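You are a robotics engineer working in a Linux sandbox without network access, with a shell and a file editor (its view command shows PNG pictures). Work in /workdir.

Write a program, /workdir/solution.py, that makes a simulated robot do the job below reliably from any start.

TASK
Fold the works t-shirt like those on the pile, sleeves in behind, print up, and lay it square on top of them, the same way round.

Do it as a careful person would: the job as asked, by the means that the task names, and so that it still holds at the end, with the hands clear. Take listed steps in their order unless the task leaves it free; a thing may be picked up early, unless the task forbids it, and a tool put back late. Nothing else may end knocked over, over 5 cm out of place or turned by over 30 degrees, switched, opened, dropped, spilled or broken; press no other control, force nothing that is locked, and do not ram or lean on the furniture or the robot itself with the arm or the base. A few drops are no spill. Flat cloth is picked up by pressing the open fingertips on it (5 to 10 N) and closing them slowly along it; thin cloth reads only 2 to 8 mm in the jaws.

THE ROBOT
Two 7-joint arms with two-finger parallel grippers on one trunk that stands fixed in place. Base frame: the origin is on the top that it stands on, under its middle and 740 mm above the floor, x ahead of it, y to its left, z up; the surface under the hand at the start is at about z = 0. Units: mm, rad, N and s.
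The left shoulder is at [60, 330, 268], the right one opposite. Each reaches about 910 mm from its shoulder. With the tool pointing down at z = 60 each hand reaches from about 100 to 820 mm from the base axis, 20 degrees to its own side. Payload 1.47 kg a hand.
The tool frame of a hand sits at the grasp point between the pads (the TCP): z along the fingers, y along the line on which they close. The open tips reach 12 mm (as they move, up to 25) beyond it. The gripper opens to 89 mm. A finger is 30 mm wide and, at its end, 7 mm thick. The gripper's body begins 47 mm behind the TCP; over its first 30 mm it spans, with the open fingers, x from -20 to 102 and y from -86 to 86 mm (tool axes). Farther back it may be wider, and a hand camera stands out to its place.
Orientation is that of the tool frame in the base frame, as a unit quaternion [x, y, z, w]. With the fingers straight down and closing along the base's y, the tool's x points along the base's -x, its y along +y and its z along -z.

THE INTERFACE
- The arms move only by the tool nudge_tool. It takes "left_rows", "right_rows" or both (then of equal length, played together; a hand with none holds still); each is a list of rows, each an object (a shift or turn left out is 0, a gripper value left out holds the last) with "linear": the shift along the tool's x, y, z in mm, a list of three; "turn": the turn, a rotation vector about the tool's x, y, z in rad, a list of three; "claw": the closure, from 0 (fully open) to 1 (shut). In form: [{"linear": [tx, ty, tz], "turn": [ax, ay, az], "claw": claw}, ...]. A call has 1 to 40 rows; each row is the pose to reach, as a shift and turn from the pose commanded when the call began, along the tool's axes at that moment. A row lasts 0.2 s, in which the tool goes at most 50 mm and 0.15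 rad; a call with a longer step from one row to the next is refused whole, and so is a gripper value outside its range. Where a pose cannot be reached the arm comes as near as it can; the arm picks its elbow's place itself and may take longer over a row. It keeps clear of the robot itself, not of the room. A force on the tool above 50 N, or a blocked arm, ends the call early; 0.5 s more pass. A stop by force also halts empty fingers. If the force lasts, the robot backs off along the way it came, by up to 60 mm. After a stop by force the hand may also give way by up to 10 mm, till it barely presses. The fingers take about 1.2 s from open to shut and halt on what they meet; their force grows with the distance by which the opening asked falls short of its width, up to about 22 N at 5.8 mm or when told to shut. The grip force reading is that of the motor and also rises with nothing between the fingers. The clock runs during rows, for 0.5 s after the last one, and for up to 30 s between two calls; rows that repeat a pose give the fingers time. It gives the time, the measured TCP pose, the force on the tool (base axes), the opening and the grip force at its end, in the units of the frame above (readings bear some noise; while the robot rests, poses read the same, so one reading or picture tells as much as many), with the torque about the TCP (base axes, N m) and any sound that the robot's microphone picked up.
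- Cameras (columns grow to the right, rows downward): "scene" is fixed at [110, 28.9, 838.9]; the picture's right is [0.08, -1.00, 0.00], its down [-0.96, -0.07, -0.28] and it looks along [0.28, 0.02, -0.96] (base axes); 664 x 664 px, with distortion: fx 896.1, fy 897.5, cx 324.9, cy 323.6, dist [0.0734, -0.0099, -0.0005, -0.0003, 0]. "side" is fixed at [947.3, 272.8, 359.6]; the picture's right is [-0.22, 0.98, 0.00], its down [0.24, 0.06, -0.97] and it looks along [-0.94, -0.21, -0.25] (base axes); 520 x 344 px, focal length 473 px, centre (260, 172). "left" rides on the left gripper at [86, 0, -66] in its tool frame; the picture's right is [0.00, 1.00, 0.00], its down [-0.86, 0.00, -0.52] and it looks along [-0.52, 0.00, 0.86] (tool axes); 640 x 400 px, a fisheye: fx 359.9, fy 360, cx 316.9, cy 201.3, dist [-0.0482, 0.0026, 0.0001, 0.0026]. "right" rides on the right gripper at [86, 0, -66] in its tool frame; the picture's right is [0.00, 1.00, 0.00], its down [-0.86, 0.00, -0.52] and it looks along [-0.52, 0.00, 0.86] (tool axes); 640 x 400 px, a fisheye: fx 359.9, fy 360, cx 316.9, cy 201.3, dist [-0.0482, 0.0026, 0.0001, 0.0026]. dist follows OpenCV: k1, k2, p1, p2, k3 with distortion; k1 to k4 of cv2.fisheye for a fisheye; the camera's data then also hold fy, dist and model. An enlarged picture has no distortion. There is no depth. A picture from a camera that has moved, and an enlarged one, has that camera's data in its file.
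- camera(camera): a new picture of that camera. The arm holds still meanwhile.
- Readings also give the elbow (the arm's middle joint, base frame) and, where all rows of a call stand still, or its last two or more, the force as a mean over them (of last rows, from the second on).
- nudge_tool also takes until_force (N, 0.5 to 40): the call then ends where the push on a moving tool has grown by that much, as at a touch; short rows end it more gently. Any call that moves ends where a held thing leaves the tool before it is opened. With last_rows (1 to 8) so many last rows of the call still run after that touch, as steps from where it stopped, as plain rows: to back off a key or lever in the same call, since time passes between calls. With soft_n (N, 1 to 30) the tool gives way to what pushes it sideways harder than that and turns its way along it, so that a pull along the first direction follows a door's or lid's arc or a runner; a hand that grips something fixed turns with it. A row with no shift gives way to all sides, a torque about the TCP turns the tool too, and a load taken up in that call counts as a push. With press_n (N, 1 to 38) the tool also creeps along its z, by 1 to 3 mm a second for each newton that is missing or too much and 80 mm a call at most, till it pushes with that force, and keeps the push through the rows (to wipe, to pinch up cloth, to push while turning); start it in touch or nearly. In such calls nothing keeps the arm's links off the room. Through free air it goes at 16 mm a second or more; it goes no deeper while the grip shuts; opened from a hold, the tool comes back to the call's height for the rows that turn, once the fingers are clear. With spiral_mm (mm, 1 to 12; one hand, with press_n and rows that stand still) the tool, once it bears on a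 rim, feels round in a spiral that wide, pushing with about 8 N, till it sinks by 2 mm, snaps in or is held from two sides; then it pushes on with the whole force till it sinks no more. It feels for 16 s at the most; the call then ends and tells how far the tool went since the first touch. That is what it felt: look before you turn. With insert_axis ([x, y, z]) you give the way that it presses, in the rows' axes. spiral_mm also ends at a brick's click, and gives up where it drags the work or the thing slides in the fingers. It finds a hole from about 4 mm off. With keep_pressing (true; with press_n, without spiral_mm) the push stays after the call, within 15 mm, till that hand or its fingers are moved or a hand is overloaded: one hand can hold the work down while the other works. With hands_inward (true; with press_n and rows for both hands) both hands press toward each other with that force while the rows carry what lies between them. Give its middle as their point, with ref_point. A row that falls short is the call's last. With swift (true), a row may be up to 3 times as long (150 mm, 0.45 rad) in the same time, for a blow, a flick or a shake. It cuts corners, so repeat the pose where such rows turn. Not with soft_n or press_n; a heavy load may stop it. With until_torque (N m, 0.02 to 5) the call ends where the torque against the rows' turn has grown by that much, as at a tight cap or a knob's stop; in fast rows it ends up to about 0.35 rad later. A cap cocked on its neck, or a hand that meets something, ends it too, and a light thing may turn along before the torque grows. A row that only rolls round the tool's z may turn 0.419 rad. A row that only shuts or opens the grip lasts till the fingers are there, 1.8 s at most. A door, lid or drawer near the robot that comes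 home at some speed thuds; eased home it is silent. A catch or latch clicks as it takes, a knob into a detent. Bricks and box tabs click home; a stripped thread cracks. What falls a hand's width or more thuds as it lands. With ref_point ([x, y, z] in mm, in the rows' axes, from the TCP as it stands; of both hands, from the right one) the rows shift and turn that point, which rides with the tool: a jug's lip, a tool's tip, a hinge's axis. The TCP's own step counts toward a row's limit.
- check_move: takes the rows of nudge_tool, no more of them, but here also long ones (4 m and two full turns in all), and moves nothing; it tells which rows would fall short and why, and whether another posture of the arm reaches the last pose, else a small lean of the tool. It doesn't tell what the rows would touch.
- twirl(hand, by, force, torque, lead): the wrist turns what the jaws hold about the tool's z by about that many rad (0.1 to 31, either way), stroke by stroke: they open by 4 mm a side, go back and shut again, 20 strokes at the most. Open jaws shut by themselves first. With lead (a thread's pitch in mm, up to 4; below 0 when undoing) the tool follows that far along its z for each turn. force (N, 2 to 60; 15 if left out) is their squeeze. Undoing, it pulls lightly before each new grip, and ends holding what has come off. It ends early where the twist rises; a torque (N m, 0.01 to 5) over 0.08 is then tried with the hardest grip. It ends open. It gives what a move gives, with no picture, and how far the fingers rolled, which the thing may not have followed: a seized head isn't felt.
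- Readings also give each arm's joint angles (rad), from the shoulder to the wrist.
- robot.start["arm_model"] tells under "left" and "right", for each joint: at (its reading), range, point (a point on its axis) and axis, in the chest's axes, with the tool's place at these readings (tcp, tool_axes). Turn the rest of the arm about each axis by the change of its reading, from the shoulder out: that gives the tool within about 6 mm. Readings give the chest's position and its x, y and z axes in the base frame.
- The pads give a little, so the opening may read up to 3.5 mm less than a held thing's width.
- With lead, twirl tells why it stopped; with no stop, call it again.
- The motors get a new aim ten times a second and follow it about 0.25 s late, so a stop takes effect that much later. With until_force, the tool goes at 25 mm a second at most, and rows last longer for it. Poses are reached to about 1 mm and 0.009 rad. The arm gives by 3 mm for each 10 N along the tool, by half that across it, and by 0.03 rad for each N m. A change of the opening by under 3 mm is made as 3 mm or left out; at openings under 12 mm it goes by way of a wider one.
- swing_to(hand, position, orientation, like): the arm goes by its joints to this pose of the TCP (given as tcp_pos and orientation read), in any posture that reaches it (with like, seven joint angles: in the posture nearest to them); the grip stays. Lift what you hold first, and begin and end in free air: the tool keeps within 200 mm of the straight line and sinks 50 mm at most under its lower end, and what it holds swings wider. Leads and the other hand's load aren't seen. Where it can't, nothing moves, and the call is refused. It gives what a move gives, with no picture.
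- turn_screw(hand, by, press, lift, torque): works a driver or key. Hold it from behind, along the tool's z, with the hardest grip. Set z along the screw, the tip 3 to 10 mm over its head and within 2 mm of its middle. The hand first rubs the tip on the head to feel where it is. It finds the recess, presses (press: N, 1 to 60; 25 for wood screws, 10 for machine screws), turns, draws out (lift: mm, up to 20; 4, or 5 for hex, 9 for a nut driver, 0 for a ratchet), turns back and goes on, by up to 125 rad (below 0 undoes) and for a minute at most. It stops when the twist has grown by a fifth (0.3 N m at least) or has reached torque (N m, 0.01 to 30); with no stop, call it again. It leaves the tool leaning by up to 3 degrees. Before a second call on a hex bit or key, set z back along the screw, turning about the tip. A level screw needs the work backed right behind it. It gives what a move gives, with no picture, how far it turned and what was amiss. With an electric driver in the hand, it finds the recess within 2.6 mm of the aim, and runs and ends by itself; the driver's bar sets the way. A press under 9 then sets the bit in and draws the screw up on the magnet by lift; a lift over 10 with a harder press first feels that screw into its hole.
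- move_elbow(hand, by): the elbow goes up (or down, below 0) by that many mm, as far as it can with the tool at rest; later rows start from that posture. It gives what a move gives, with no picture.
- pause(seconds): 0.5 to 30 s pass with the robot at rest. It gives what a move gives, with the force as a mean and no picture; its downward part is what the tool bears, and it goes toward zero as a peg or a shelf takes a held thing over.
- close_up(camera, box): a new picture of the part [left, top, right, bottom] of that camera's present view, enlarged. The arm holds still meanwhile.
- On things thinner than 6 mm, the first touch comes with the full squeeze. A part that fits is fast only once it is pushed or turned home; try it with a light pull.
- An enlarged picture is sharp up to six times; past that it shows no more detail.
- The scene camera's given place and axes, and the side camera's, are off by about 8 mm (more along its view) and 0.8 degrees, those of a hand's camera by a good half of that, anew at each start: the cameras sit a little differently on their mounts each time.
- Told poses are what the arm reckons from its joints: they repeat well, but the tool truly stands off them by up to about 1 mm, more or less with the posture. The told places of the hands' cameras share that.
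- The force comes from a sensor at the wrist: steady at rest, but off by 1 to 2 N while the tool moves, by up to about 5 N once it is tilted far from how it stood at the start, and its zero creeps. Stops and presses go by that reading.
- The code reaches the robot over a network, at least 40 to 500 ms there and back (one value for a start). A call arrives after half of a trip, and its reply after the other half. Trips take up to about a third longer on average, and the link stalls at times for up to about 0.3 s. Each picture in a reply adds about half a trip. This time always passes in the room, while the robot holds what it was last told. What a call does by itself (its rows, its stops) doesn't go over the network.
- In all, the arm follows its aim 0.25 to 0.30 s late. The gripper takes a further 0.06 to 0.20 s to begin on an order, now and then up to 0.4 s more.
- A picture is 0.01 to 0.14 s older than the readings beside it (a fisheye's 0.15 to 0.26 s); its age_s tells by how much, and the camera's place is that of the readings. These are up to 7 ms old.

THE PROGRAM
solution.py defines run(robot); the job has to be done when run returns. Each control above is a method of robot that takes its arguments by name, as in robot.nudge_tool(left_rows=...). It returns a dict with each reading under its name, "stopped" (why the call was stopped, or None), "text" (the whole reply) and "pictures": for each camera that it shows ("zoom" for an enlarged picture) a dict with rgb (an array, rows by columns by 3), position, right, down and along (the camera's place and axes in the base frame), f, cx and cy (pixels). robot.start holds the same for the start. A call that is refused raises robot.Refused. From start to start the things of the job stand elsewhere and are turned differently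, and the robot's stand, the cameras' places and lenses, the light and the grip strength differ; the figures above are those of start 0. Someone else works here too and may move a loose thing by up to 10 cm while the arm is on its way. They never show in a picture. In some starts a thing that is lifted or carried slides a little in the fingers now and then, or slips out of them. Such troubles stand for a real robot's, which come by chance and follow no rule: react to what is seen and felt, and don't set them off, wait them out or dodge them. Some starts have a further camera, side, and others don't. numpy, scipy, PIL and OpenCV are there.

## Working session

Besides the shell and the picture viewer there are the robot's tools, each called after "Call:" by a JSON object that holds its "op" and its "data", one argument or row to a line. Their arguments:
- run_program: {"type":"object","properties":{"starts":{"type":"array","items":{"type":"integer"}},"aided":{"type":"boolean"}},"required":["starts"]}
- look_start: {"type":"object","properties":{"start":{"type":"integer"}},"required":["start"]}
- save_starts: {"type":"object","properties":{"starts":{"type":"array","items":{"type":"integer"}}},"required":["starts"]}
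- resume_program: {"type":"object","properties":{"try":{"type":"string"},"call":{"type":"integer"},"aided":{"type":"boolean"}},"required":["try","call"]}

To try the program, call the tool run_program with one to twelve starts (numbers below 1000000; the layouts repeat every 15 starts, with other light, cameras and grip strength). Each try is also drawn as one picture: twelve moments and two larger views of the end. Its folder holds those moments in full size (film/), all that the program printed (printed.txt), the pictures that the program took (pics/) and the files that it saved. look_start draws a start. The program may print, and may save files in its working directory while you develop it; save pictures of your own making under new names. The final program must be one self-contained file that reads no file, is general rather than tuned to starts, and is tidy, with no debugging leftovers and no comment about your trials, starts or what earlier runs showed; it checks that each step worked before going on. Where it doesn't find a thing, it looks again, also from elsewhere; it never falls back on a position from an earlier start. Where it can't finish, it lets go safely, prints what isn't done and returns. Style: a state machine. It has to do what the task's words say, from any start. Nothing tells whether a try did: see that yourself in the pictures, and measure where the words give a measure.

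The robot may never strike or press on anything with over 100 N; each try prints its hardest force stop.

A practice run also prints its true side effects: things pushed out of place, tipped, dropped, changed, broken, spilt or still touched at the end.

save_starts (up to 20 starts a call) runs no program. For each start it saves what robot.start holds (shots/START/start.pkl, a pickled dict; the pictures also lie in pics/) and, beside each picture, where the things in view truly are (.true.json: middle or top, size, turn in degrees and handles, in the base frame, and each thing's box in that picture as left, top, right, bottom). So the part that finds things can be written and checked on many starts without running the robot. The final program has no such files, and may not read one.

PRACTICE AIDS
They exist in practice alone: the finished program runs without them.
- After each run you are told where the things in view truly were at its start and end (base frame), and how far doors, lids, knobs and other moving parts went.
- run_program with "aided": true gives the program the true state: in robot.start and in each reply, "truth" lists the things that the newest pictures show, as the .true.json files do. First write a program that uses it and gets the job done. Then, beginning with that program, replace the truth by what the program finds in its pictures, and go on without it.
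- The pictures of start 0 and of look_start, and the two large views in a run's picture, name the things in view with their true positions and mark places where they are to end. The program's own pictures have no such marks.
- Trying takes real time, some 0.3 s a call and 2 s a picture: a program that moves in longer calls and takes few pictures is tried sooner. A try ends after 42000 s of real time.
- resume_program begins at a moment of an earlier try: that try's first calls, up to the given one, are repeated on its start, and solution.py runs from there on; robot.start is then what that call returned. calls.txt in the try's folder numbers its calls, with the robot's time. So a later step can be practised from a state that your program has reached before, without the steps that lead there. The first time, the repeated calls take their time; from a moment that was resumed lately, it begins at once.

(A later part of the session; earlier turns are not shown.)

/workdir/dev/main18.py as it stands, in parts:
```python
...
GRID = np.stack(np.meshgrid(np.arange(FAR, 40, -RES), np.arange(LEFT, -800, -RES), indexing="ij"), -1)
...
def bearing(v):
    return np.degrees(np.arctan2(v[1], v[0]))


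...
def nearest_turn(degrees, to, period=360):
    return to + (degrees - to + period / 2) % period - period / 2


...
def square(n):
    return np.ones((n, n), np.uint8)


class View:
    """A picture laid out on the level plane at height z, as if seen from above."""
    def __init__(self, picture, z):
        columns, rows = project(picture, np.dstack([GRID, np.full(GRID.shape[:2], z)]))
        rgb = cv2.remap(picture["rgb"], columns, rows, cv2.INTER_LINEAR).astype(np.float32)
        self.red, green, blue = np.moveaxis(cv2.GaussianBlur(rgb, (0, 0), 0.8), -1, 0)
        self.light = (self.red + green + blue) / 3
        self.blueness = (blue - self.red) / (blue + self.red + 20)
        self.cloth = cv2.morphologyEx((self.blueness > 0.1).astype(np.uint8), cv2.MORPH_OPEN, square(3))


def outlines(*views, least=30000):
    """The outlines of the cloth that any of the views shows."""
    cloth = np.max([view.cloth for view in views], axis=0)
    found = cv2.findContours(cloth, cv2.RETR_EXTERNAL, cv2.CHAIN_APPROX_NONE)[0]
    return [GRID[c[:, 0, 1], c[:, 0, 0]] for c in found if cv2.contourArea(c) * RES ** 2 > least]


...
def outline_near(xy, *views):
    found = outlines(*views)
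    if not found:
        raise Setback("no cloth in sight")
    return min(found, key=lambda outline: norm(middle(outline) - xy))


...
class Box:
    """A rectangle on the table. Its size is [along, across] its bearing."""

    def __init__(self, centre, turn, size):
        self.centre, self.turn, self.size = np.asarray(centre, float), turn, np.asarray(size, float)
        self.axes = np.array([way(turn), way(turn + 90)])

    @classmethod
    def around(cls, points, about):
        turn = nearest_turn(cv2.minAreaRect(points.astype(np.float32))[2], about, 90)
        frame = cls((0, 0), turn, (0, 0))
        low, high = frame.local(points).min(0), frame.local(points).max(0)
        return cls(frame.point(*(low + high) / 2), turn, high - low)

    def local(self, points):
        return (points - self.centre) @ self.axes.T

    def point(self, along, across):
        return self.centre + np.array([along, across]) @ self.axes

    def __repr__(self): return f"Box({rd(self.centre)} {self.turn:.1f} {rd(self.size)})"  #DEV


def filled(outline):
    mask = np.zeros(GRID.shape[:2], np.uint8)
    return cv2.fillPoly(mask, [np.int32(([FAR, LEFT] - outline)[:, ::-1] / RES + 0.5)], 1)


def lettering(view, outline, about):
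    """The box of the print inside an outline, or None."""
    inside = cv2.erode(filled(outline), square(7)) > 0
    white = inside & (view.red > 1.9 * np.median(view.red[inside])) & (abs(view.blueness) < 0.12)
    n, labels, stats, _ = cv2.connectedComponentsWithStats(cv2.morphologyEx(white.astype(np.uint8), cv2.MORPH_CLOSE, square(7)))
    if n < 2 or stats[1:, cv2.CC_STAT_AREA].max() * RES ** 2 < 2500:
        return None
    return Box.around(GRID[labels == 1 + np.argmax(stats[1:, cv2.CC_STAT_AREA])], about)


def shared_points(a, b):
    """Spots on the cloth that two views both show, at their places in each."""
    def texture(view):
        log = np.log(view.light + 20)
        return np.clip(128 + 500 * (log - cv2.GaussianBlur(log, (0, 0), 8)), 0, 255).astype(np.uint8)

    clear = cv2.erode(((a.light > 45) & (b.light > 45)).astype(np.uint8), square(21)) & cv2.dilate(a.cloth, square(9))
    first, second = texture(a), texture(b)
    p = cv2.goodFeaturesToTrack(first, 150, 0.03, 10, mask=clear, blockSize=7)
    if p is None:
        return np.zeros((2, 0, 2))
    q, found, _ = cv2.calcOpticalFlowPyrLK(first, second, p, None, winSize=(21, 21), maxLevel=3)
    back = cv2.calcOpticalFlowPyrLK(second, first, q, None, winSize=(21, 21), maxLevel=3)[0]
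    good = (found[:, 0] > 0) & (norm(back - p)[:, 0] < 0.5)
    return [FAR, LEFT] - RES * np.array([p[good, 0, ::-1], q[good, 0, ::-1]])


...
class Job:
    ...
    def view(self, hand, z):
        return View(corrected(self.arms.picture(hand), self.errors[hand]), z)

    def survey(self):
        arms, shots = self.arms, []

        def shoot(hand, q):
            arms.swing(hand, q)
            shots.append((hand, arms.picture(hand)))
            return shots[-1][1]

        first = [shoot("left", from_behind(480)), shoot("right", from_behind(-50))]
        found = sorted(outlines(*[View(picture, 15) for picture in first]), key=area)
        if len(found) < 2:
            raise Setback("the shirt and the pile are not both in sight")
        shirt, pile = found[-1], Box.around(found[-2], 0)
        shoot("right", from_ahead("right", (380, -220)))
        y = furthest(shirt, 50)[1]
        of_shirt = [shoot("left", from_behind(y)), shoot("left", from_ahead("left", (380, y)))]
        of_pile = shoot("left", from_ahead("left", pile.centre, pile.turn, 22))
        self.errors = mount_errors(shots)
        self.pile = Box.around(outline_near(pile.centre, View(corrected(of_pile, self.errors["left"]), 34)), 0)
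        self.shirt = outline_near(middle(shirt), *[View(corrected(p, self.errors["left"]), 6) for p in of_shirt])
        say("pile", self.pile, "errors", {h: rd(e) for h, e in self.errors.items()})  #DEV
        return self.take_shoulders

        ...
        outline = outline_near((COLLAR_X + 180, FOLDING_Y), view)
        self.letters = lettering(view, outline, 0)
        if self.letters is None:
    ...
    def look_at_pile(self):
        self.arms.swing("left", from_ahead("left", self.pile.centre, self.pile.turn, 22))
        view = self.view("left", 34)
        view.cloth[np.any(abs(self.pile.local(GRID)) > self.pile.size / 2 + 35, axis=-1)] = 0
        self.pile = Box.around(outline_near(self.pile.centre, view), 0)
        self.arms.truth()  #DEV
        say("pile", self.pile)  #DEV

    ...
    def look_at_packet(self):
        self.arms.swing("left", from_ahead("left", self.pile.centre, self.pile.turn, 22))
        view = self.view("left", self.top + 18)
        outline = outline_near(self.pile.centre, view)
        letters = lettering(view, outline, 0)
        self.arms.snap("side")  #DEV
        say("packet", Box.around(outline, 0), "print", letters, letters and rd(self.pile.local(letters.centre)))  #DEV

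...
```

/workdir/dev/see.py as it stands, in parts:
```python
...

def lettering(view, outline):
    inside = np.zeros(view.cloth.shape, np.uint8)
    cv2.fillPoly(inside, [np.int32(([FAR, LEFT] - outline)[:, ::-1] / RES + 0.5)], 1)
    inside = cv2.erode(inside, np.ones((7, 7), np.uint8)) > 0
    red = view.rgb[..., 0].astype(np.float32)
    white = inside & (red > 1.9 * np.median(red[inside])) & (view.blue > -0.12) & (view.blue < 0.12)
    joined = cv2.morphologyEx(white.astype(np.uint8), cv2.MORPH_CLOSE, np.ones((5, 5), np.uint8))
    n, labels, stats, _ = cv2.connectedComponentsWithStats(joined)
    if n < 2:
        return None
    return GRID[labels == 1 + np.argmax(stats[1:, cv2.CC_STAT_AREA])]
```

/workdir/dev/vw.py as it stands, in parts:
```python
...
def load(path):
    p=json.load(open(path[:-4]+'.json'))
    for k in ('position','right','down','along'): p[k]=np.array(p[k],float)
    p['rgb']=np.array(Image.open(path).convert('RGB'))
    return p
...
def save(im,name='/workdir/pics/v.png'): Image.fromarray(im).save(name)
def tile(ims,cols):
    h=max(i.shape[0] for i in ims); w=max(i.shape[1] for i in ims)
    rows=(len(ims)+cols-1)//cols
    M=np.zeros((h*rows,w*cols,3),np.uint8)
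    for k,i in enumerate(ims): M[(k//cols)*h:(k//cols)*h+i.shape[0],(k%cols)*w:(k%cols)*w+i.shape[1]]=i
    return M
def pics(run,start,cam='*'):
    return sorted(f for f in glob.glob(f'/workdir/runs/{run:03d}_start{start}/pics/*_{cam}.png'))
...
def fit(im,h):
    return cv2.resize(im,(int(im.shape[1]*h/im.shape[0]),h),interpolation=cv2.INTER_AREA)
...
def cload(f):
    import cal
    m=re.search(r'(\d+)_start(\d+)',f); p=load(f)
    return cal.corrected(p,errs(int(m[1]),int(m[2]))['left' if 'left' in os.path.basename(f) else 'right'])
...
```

View /workdir/pics/v.png

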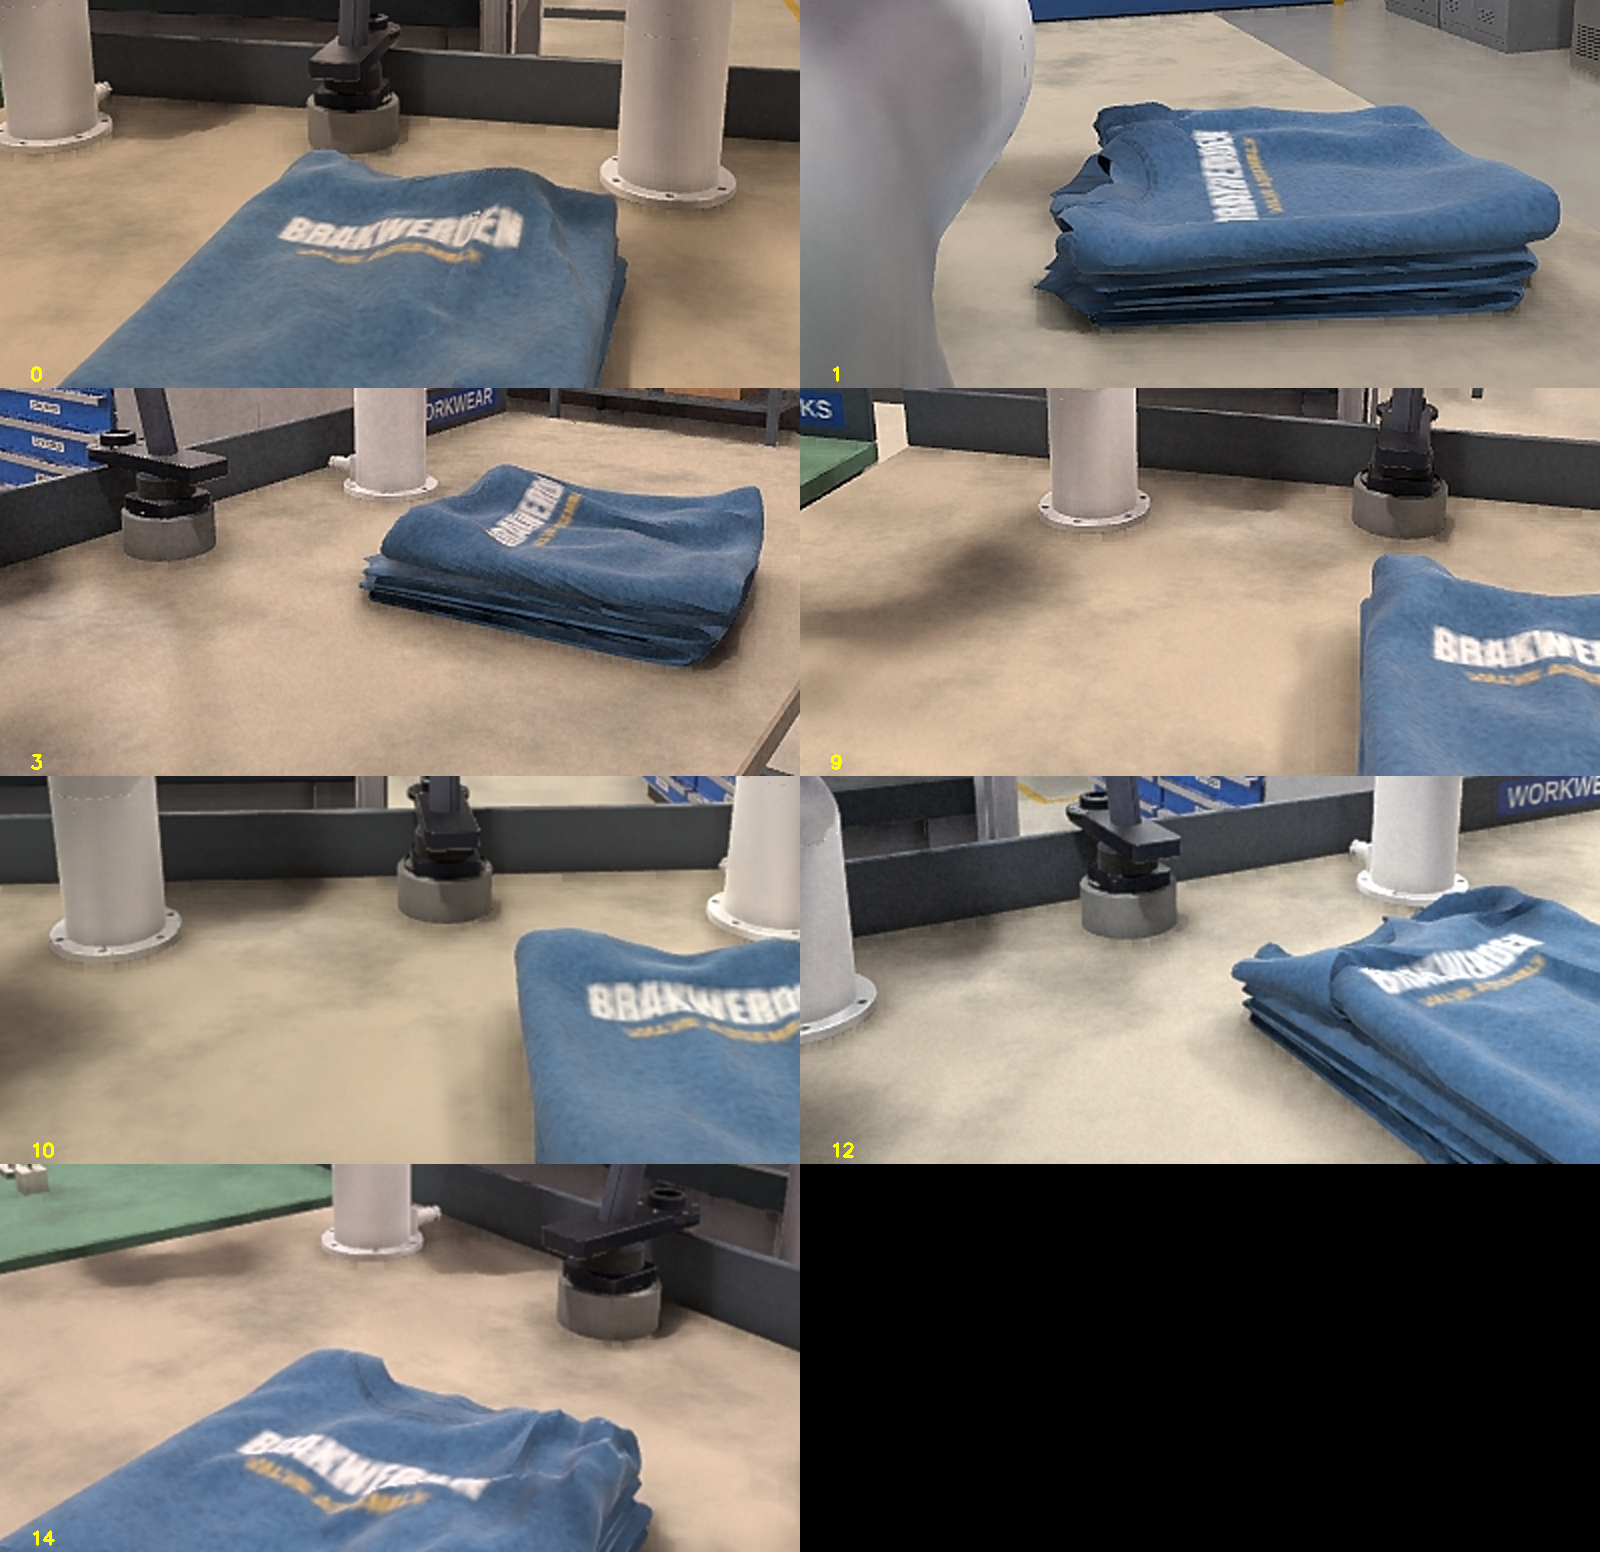

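```bash
cd /workdir/dev; cat > /tmp/a.py <<'E'
from vw import *
s=1
f=pics(18,s,'scene')[0]
im=load(f)['rgb']
a=cv2.resize(im[200:480,0:600],None,fx=2.6,fy=2.6,interpolation=cv2.INTER_CUBIC)
l=load(f'/workdir/runs/018_start{s}/pics/022_left.png')['rgb']; r=load(f'/workdir/runs/018_start{s}/pics/023_right.png')['rgb']
b=fit(np.hstack([l,r]),487)
save(tile([a,b],1))
E
./py /tmp/a.py; grep -h "w[0-9]\.[0-9] " ../runs/018_start*/log.txt | grep -E "^#2[0-9] nudge 3[0-9]" | grep -oE "\|\[[0-9,-]+\]|w[0-9.]+" | paste - - - - | head -24
```

```text
|[256,-115,650,180,-13,-39]	w3.9	|[249,-461,657,-180,-4,-19]	w5.1
|[257,-111,650,180,-13,-39]	w3.9	|[250,-465,656,-180,-4,-19]	w5.1
|[257,-105,650,180,-13,-39]	w3.9	|[249,-470,656,-180,-4,-19]	w5.1
|[256,-102,649,180,-13,-39]	w3.9	|[249,-474,657,-180,-4,-19]	w5.1
|[256,-97,650,180,-13,-39]	w3.9	|[249,-480,656,-180,-4,-19]	w5.1
|[257,-92,650,180,-13,-39]	w3.9	|[249,-484,656,-180,-4,-19]	w5.1
|[161,187,32,183,-22,-1]	w6.4	|[178,-110,31,-177,-21,-1]	w5.2
|[181,145,30,181,-20,-1]	w4.0	|[192,-244,32,-179,-21,0]	w5.9
|[129,40,31,188,-22,-3]	w4.7	|[172,-255,31,-172,-27,-4]	w5.9
|[171,272,31,176,-29,2]	w4.1	|[144,-86,32,-184,-22,2]	w5.9
|[173,272,30,177,-29,1]	w3.6	|[150,-146,31,-183,-22,1]	w6.5
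|[254,-89,638,180,-14,-33]	w3.6	|[254,-494,642,-180,-10,-17]	w6.1
|[132,57,30,185,-22,-2]	w3.3	|[171,-361,31,-175,-32,-3]	w5.0
|[257,-85,638,180,-15,-33]	w3.3	|[255,-494,642,-180,-10,-17]	w4.3
|[182,230,30,182,-20,-1]	w4.3	|[196,-68,32,-177,-17,-1]	w7.6
|[167,246,31,184,-27,-2]	w3.1	|[191,-111,30,-176,-18,-1]	w4.8
|[128,-2,31,191,-21,-5]	w3.5	|[196,-353,31,-169,-26,-5]	w6.1
|[170,88,30,180,-22,0]	w4.5	|[169,-240,32,-180,-25,0]	w5.8
```

View /workdir/pics/v.png

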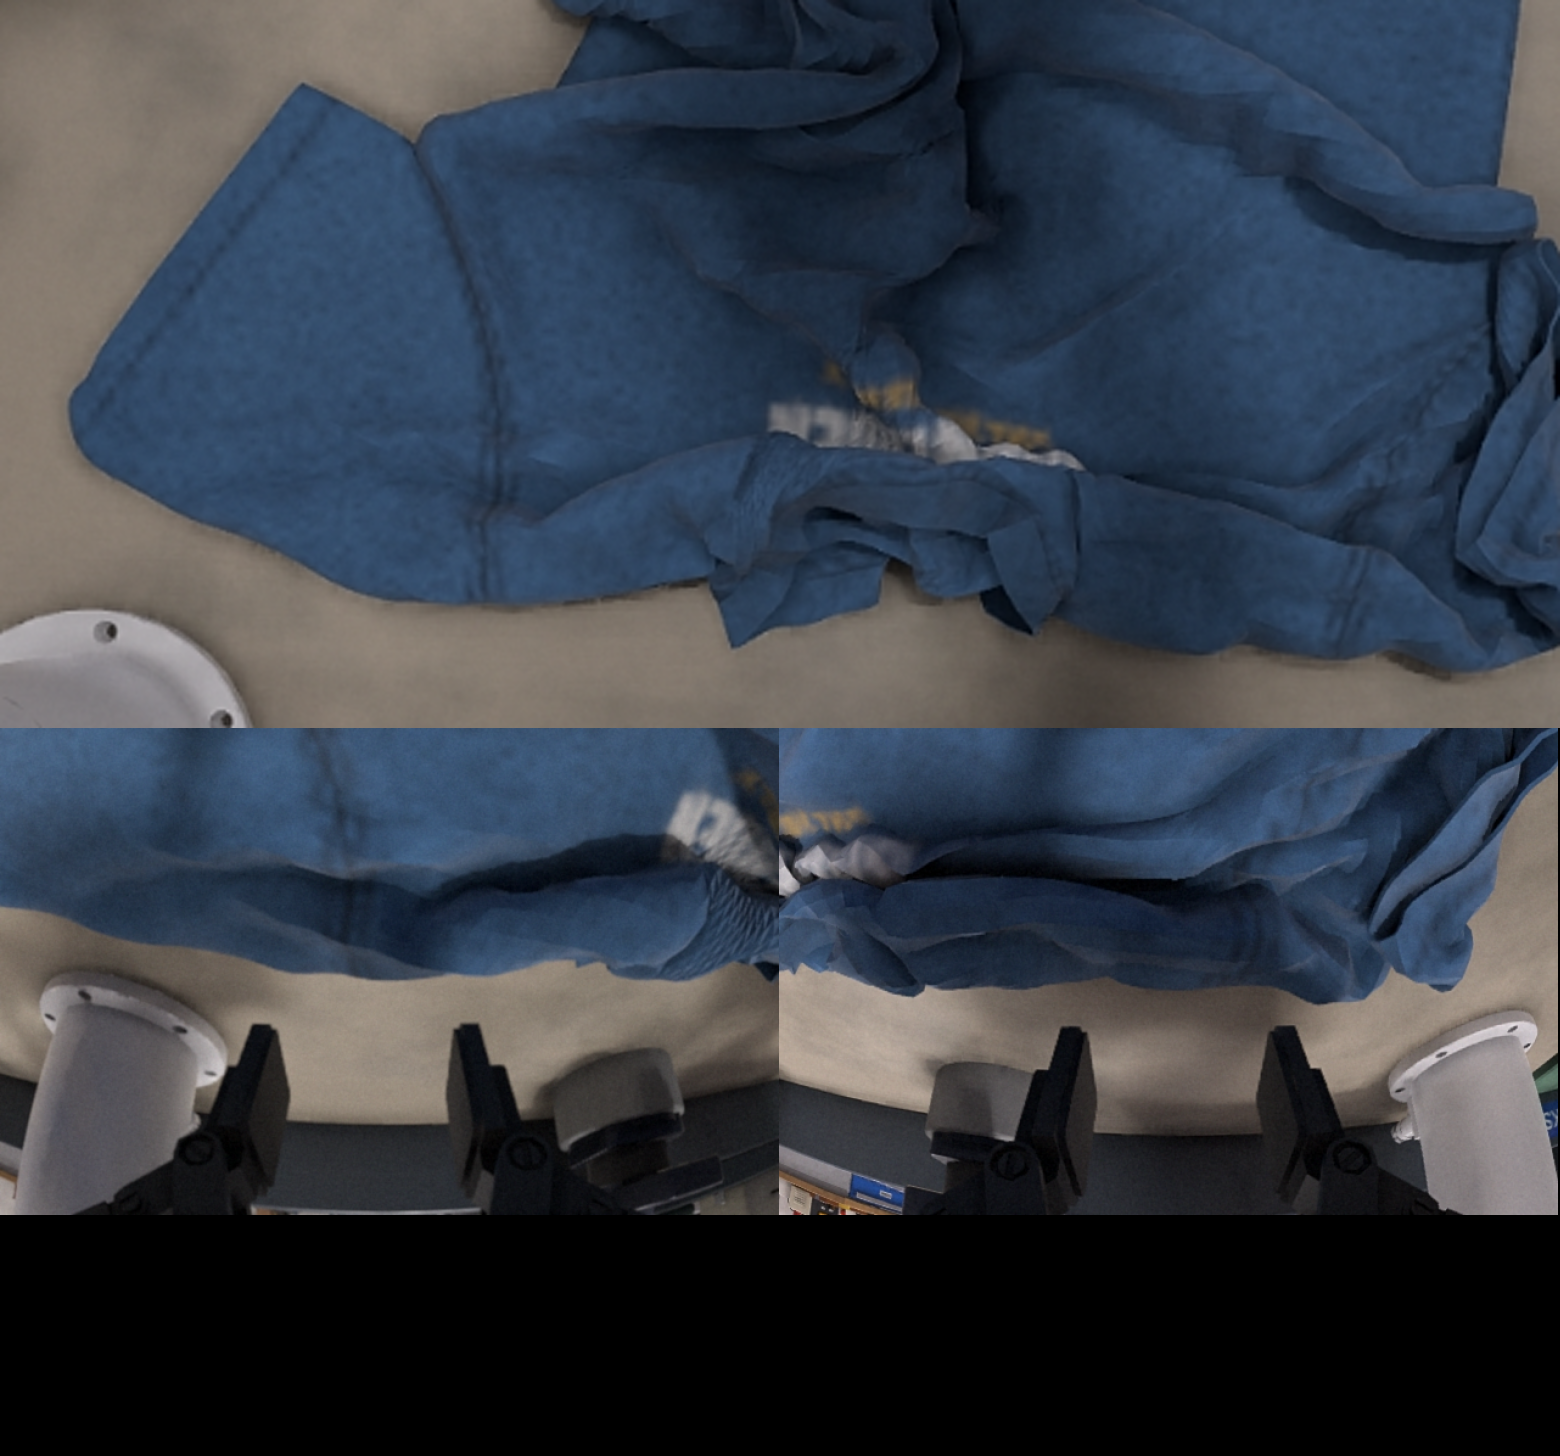

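```bash
cd /workdir/dev; cp main.py main18.py; python3 - <<'E'
s=open('main.py').read()
def rep(a,b):
    global s
    assert s.count(a)==1,(s.count(a),a)
    s=s.replace(a,b)
rep('''        self.red, green, blue = np.moveaxis(cv2.GaussianBlur(rgb, (0, 0), 0.8), -1, 0)
        self.light = (self.red + green + blue) / 3
        self.blueness = (blue - self.red) / (blue + self.red + 20)
        self.cloth = cv2.morphologyEx((self.blueness > 0.1).astype(np.uint8), cv2.MORPH_OPEN, square(3))
''','''        red, green, blue = np.moveaxis(cv2.GaussianBlur(rgb, (0, 0), 0.8), -1, 0)
        self.light = (red + green + blue) / 3
        self.whiteness = np.minimum(red, blue)
        self.cloth = cv2.morphologyEx(np.uint8((blue - red) / (blue + red + 20) > 0.1), cv2.MORPH_OPEN, square(3))
''')
a=s.index('    @classmethod\n    def around'); b=s.index('    def local(')
s=s[:a]+'''    @classmethod
    def around(cls, points, turn=None):
        if turn is None:
            turn = nearest_turn(cv2.minAreaRect(points.astype(np.float32))[2], 0, 90)
        frame = cls((0, 0), turn, (0, 0))
        low, high = frame.local(points).min(0), frame.local(points).max(0)
        return cls(frame.point(*(low + high) / 2), turn, high - low)

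'''+s[b:]
a=s.index('def lettering('); b=s.index('def shared_points')
s=s[:a]+'''def lettering(view, outline):
    """The box of the print's white line inside an outline, or None if it does not show whole."""
    inside = cv2.erode(filled(outline), square(7)) > 0
    dark, bright = np.percentile(view.whiteness[inside], [50, 99.5])
    white = np.uint8(inside & (view.whiteness > 0.45 * dark + 0.55 * bright))
    n, labels, stats, _ = cv2.connectedComponentsWithStats(cv2.morphologyEx(white, cv2.MORPH_CLOSE, square(7)))
    if n < 2 or bright < 1.6 * dark:
        return None
    points = GRID[labels == 1 + np.argmax(stats[1:, cv2.CC_STAT_AREA])]
    box = Box.around(points, nearest_turn(bearing(np.linalg.eigh(np.cov(points.T))[1][:, 0]), 0, 180))
    return box if box.size[1] > 140 else None


'''+s[b:]
s=s.replace('Box.around(found[-2], 0)','Box.around(found[-2])').replace('34)), 0)','34)))').replace('self.pile.centre, view), 0)','self.pile.centre, view))').replace('Box.around(outline, 0)','Box.around(outline)').replace('lettering(view, outline, 0)','lettering(view, outline)')
open('main.py','w').write(s)
E
cat > /tmp/a.py <<'E'
from vw import *
import os; os.chdir('/tmp')
import main as M
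S=[0,1,2,3,5,6,7,9,10,12,13,14]
for s in S:
    v=M.View(cload(high(18,s,'right')[-1]),10)
    o=M.outline_near((400,-300),v); L=M.lettering(v,o)
    vv,u=L.local(o).T; k=(abs(u)<141)&(vv>100)
    b,a=np.polyfit(u[k],vv[k],1)
    v2=M.View(cload(high(18,s,'left')[-1]),55 if s in (0,1,3,9,10,12,14) else 18)
    o2=max(M.outlines(v2),key=M.area)
    print(s,L,'fold',round(a+141),round(L.turn-np.degrees(np.arctan(b)),1),'| packet',M.lettering(v2,o2))
E
./py /tmp/a.py
```

```text
0 Box([368, -305] -3.5 [33, 182]) fold 362 -7.7 | packet Box([371, 669] -5.2 [35, 178])
1 Box([365, -309] -4.6 [32, 176]) fold 362 2.4 | packet Box([332, 608] -12.1 [35, 174])
2 Box([378, -303] 1.1 [38, 192]) fold 369 -0.3 | packet Box([349, 16] 0.4 [37, 188])
3 Box([385, -305] 0.4 [34, 182]) fold 352 -1.3 | packet Box([331, 392] 10.2 [37, 177])
5 Box([367, -293] -0.2 [33, 173]) fold 355 -0.1 | packet Box([366, 0] 1.1 [33, 174])
6 Box([381, -305] -0.8 [34, 183]) fold 361 0.2 | packet Box([353, 17] 1.3 [35, 184])
7 Box([368, -307] -4.2 [33, 182]) fold 359 -0.6 | packet Box([392, 443] 16.6 [39, 191])
9 Box([371, -302] -0.6 [32, 179]) fold 355 1.7 | packet Box([308, 462] 3.8 [35, 176])
10 Box([377, -307] 0.1 [33, 188]) fold 370 -1.2 | packet Box([324, 481] -8.0 [36, 183])
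12 Box([363, -306] -2.8 [32, 181]) fold 384 1.7 | packet Box([318, 431] 3.6 [39, 180])
13 Box([374, -308] -3.5 [35, 177]) fold 356 1.2 | packet Box([307, 604] -5.2 [38, 190])
14 Box([384, -304] 0.7 [34, 179]) fold 337 -2.0 | packet Box([352, 622] 26.2 [35, 178])
```

```bash
cd /workdir/dev; cat fake3.py
```

```text
"""Stand-in with arm kinematics (elbow, limits, arm-arm distance): python3 fake3.py LAYOUTS"""
import sys, runpy, numpy as np
from multiprocessing import Pool
from scipy.spatial.transform import Rotation as Rot
from fake2 import Fake2, G
import arm
def frames(h,q):
    m=arm.M[h]; R=np.eye(3); t=np.zeros(3); P=[];A=[]
    for a,p,d in zip(np.array(m['axis']),np.array(m['point']),q-np.array(m['at'])):
        P.append(R@p+t+arm.C); A.append(R@a)
        Q=Rot.from_rotvec(a*d).as_matrix(); t=R@(p-Q@p)+t; R=R@Q
    p=R@m['tcp']+t+arm.C; T=R@np.array(m['tool_axes']).T; P=np.array(P);A=np.array(A)
    return p,T,P,np.vstack([np.cross(A,p-P).T,A.T*300])
def balls(h,q):
    p,T,P,_=frames(h,q); seg=lambda a,b,r,n=6:np.c_[np.linspace(a,b,n),np.full(n,r)]
    w=p-247*T[:,2]
    return np.vstack([seg(P[0]-[0,0,268],P[0],60),seg(P[0],P[3],55),seg(P[3],P[4],60,8),seg(P[4],w,60,3),seg(w,p-90*T[:,2],50,4),seg(p-70*T[:,2]-55*T[:,1],p-70*T[:,2]+55*T[:,1],32,3),seg(p-66*T[:,2],p+T@[86,0,-66],22,3),seg(p-40*T[:,2],p+15*T[:,2],20,3)])
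def gap(a,b): return (np.linalg.norm(a[:,None,:3]-b[None,:,:3],axis=-1)-a[:,None,3]-b[None,:,3]).min()
POST=np.c_[np.linspace([20,0,0],[-10,0,800],17),np.full(17,25)]
class Fake3(Fake2):
    def __init__(s,n):
        super().__init__(n); s.q={h:np.array(s.start[h+'_joint angles']) for h in('left','right')}; s.k=0; s.out=[]
    def reach(s,h,p,R,n=4):
        q=s.q[h]; lim=np.array(arm.M[h]['range'])
        for _ in range(n):
            a,T,P,J=frames(h,q); r=np.r_[p-a,300*Rot.from_matrix(R@T.T).as_rotvec()]
            d=J.T@np.linalg.solve(J@J.T+30*np.eye(6),r); q=np.clip(q+d*min(1,.4/max(abs(d).max(),1e-9)),lim[:,0],lim[:,1])
        s.q[h]=q; a,T,P,J=frames(h,q); s.cur[h+'_elbow']=P[3].tolist(); return np.linalg.norm(p-a),P[3],np.minimum(q-lim[:,0],lim[:,1]-q)
    def judge(s,rec):
        B={h:balls(h,s.q[h]) for h in s.q}; g=gap(B['left'],B['right'])
        if g<25: rec['arms']=min(rec.get('arms',99),round(g))
        for h in B:
            g=gap(B[h],POST)
            if g<25: rec[h[0]+'post']=min(rec.get(h[0]+'post',99),round(g))
            z=(B[h][12:27,2]-B[h][12:27,3]).min()
            if z<50: rec[h[0]+'low']=min(rec.get(h[0]+'low',99),round(z))
    def note(s,rec,h,e,el,m):
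        if e>2: rec[h[0]+'short']=max(rec.get(h[0]+'short',0),round(e))
        if el[0]<-95: rec[h[0]+'elbow']=min(rec.get(h[0]+'elbow',0),round(el[0]))
        if m.min()<.04: rec[h[0]+'limit']=int(m.argmin()+1)
    def done(s,rec):
        if rec: s.out.append(f"{sys._getframe(0) and next((f.function for f in __import__('inspect').stack() if f.frame.f_locals.get('self').__class__.__name__=='Job'),'')}#{s.k} {rec}")
    def nudge_tool(s,**k):
        s.k+=1; rec={}; base={h:(np.array(s.cur[h+'_tcp_pos']),Rot.from_quat(s.cur[h+'_orientation'])) for h in s.q}
        for i in range(len(k.get('left_rows') or k.get('right_rows'))):
            for h in s.q:
                if k.get(h+'_rows'):
                    r=k[h+'_rows'][i]; p,R=base[h]
                    s.note(rec,h,*s.reach(h,p+R.apply(r.get('linear',[0,0,0])),(R*Rot.from_rotvec(r.get('turn',[0,0,0]))).as_matrix()))
            s.judge(rec)
        s.done(rec); return super().nudge_tool(**k)
    def swing_to(s,hand,position,orientation,like):
        s.k+=1; rec={}; q0=s.q[hand]; s.q[hand]=np.array(like)
        s.note(rec,hand,*s.reach(hand,np.array(position),Rot.from_quat(orientation).as_matrix(),25)); q1=s.q[hand]
        s.judge(rec); s.done(rec); return super().swing_to(hand,position,orientation,like)
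    def move_elbow(s,hand,by):
        s.k+=1
        for _ in range(40):
            p,T,P,J=frames(hand,s.q[hand]); n=np.linalg.svd(J)[2][-1]*.03
            c=max((s.q[hand]+d for d in(0*n,n,-n)),key=lambda q:frames(hand,q)[2][3][2]); s.q[hand]=c; s.reach(hand,p,T,2)
        return dict(s.cur)
def one(n):
    import io,contextlib,os
    os.makedirs(f'/tmp/f{n}',exist_ok=True); os.chdir(f'/tmp/f{n}'); f=Fake3(int(n)); o=io.StringIO()
    with contextlib.redirect_stdout(o): runpy.run_path('/workdir/solution.py')['run'](f)
    return f"== {n} {[l.strip() for l in open('log.txt') if l.split()[0] in('goal','SETBACK')]}\n  "+'\n  '.join(f.out).replace("'","")
if __name__=='__main__':
    with Pool(6) as p: print(*p.map(one,sys.argv[1:] or [0,1,2,3,5,6,7,12,13,14]),sep='\n')
```

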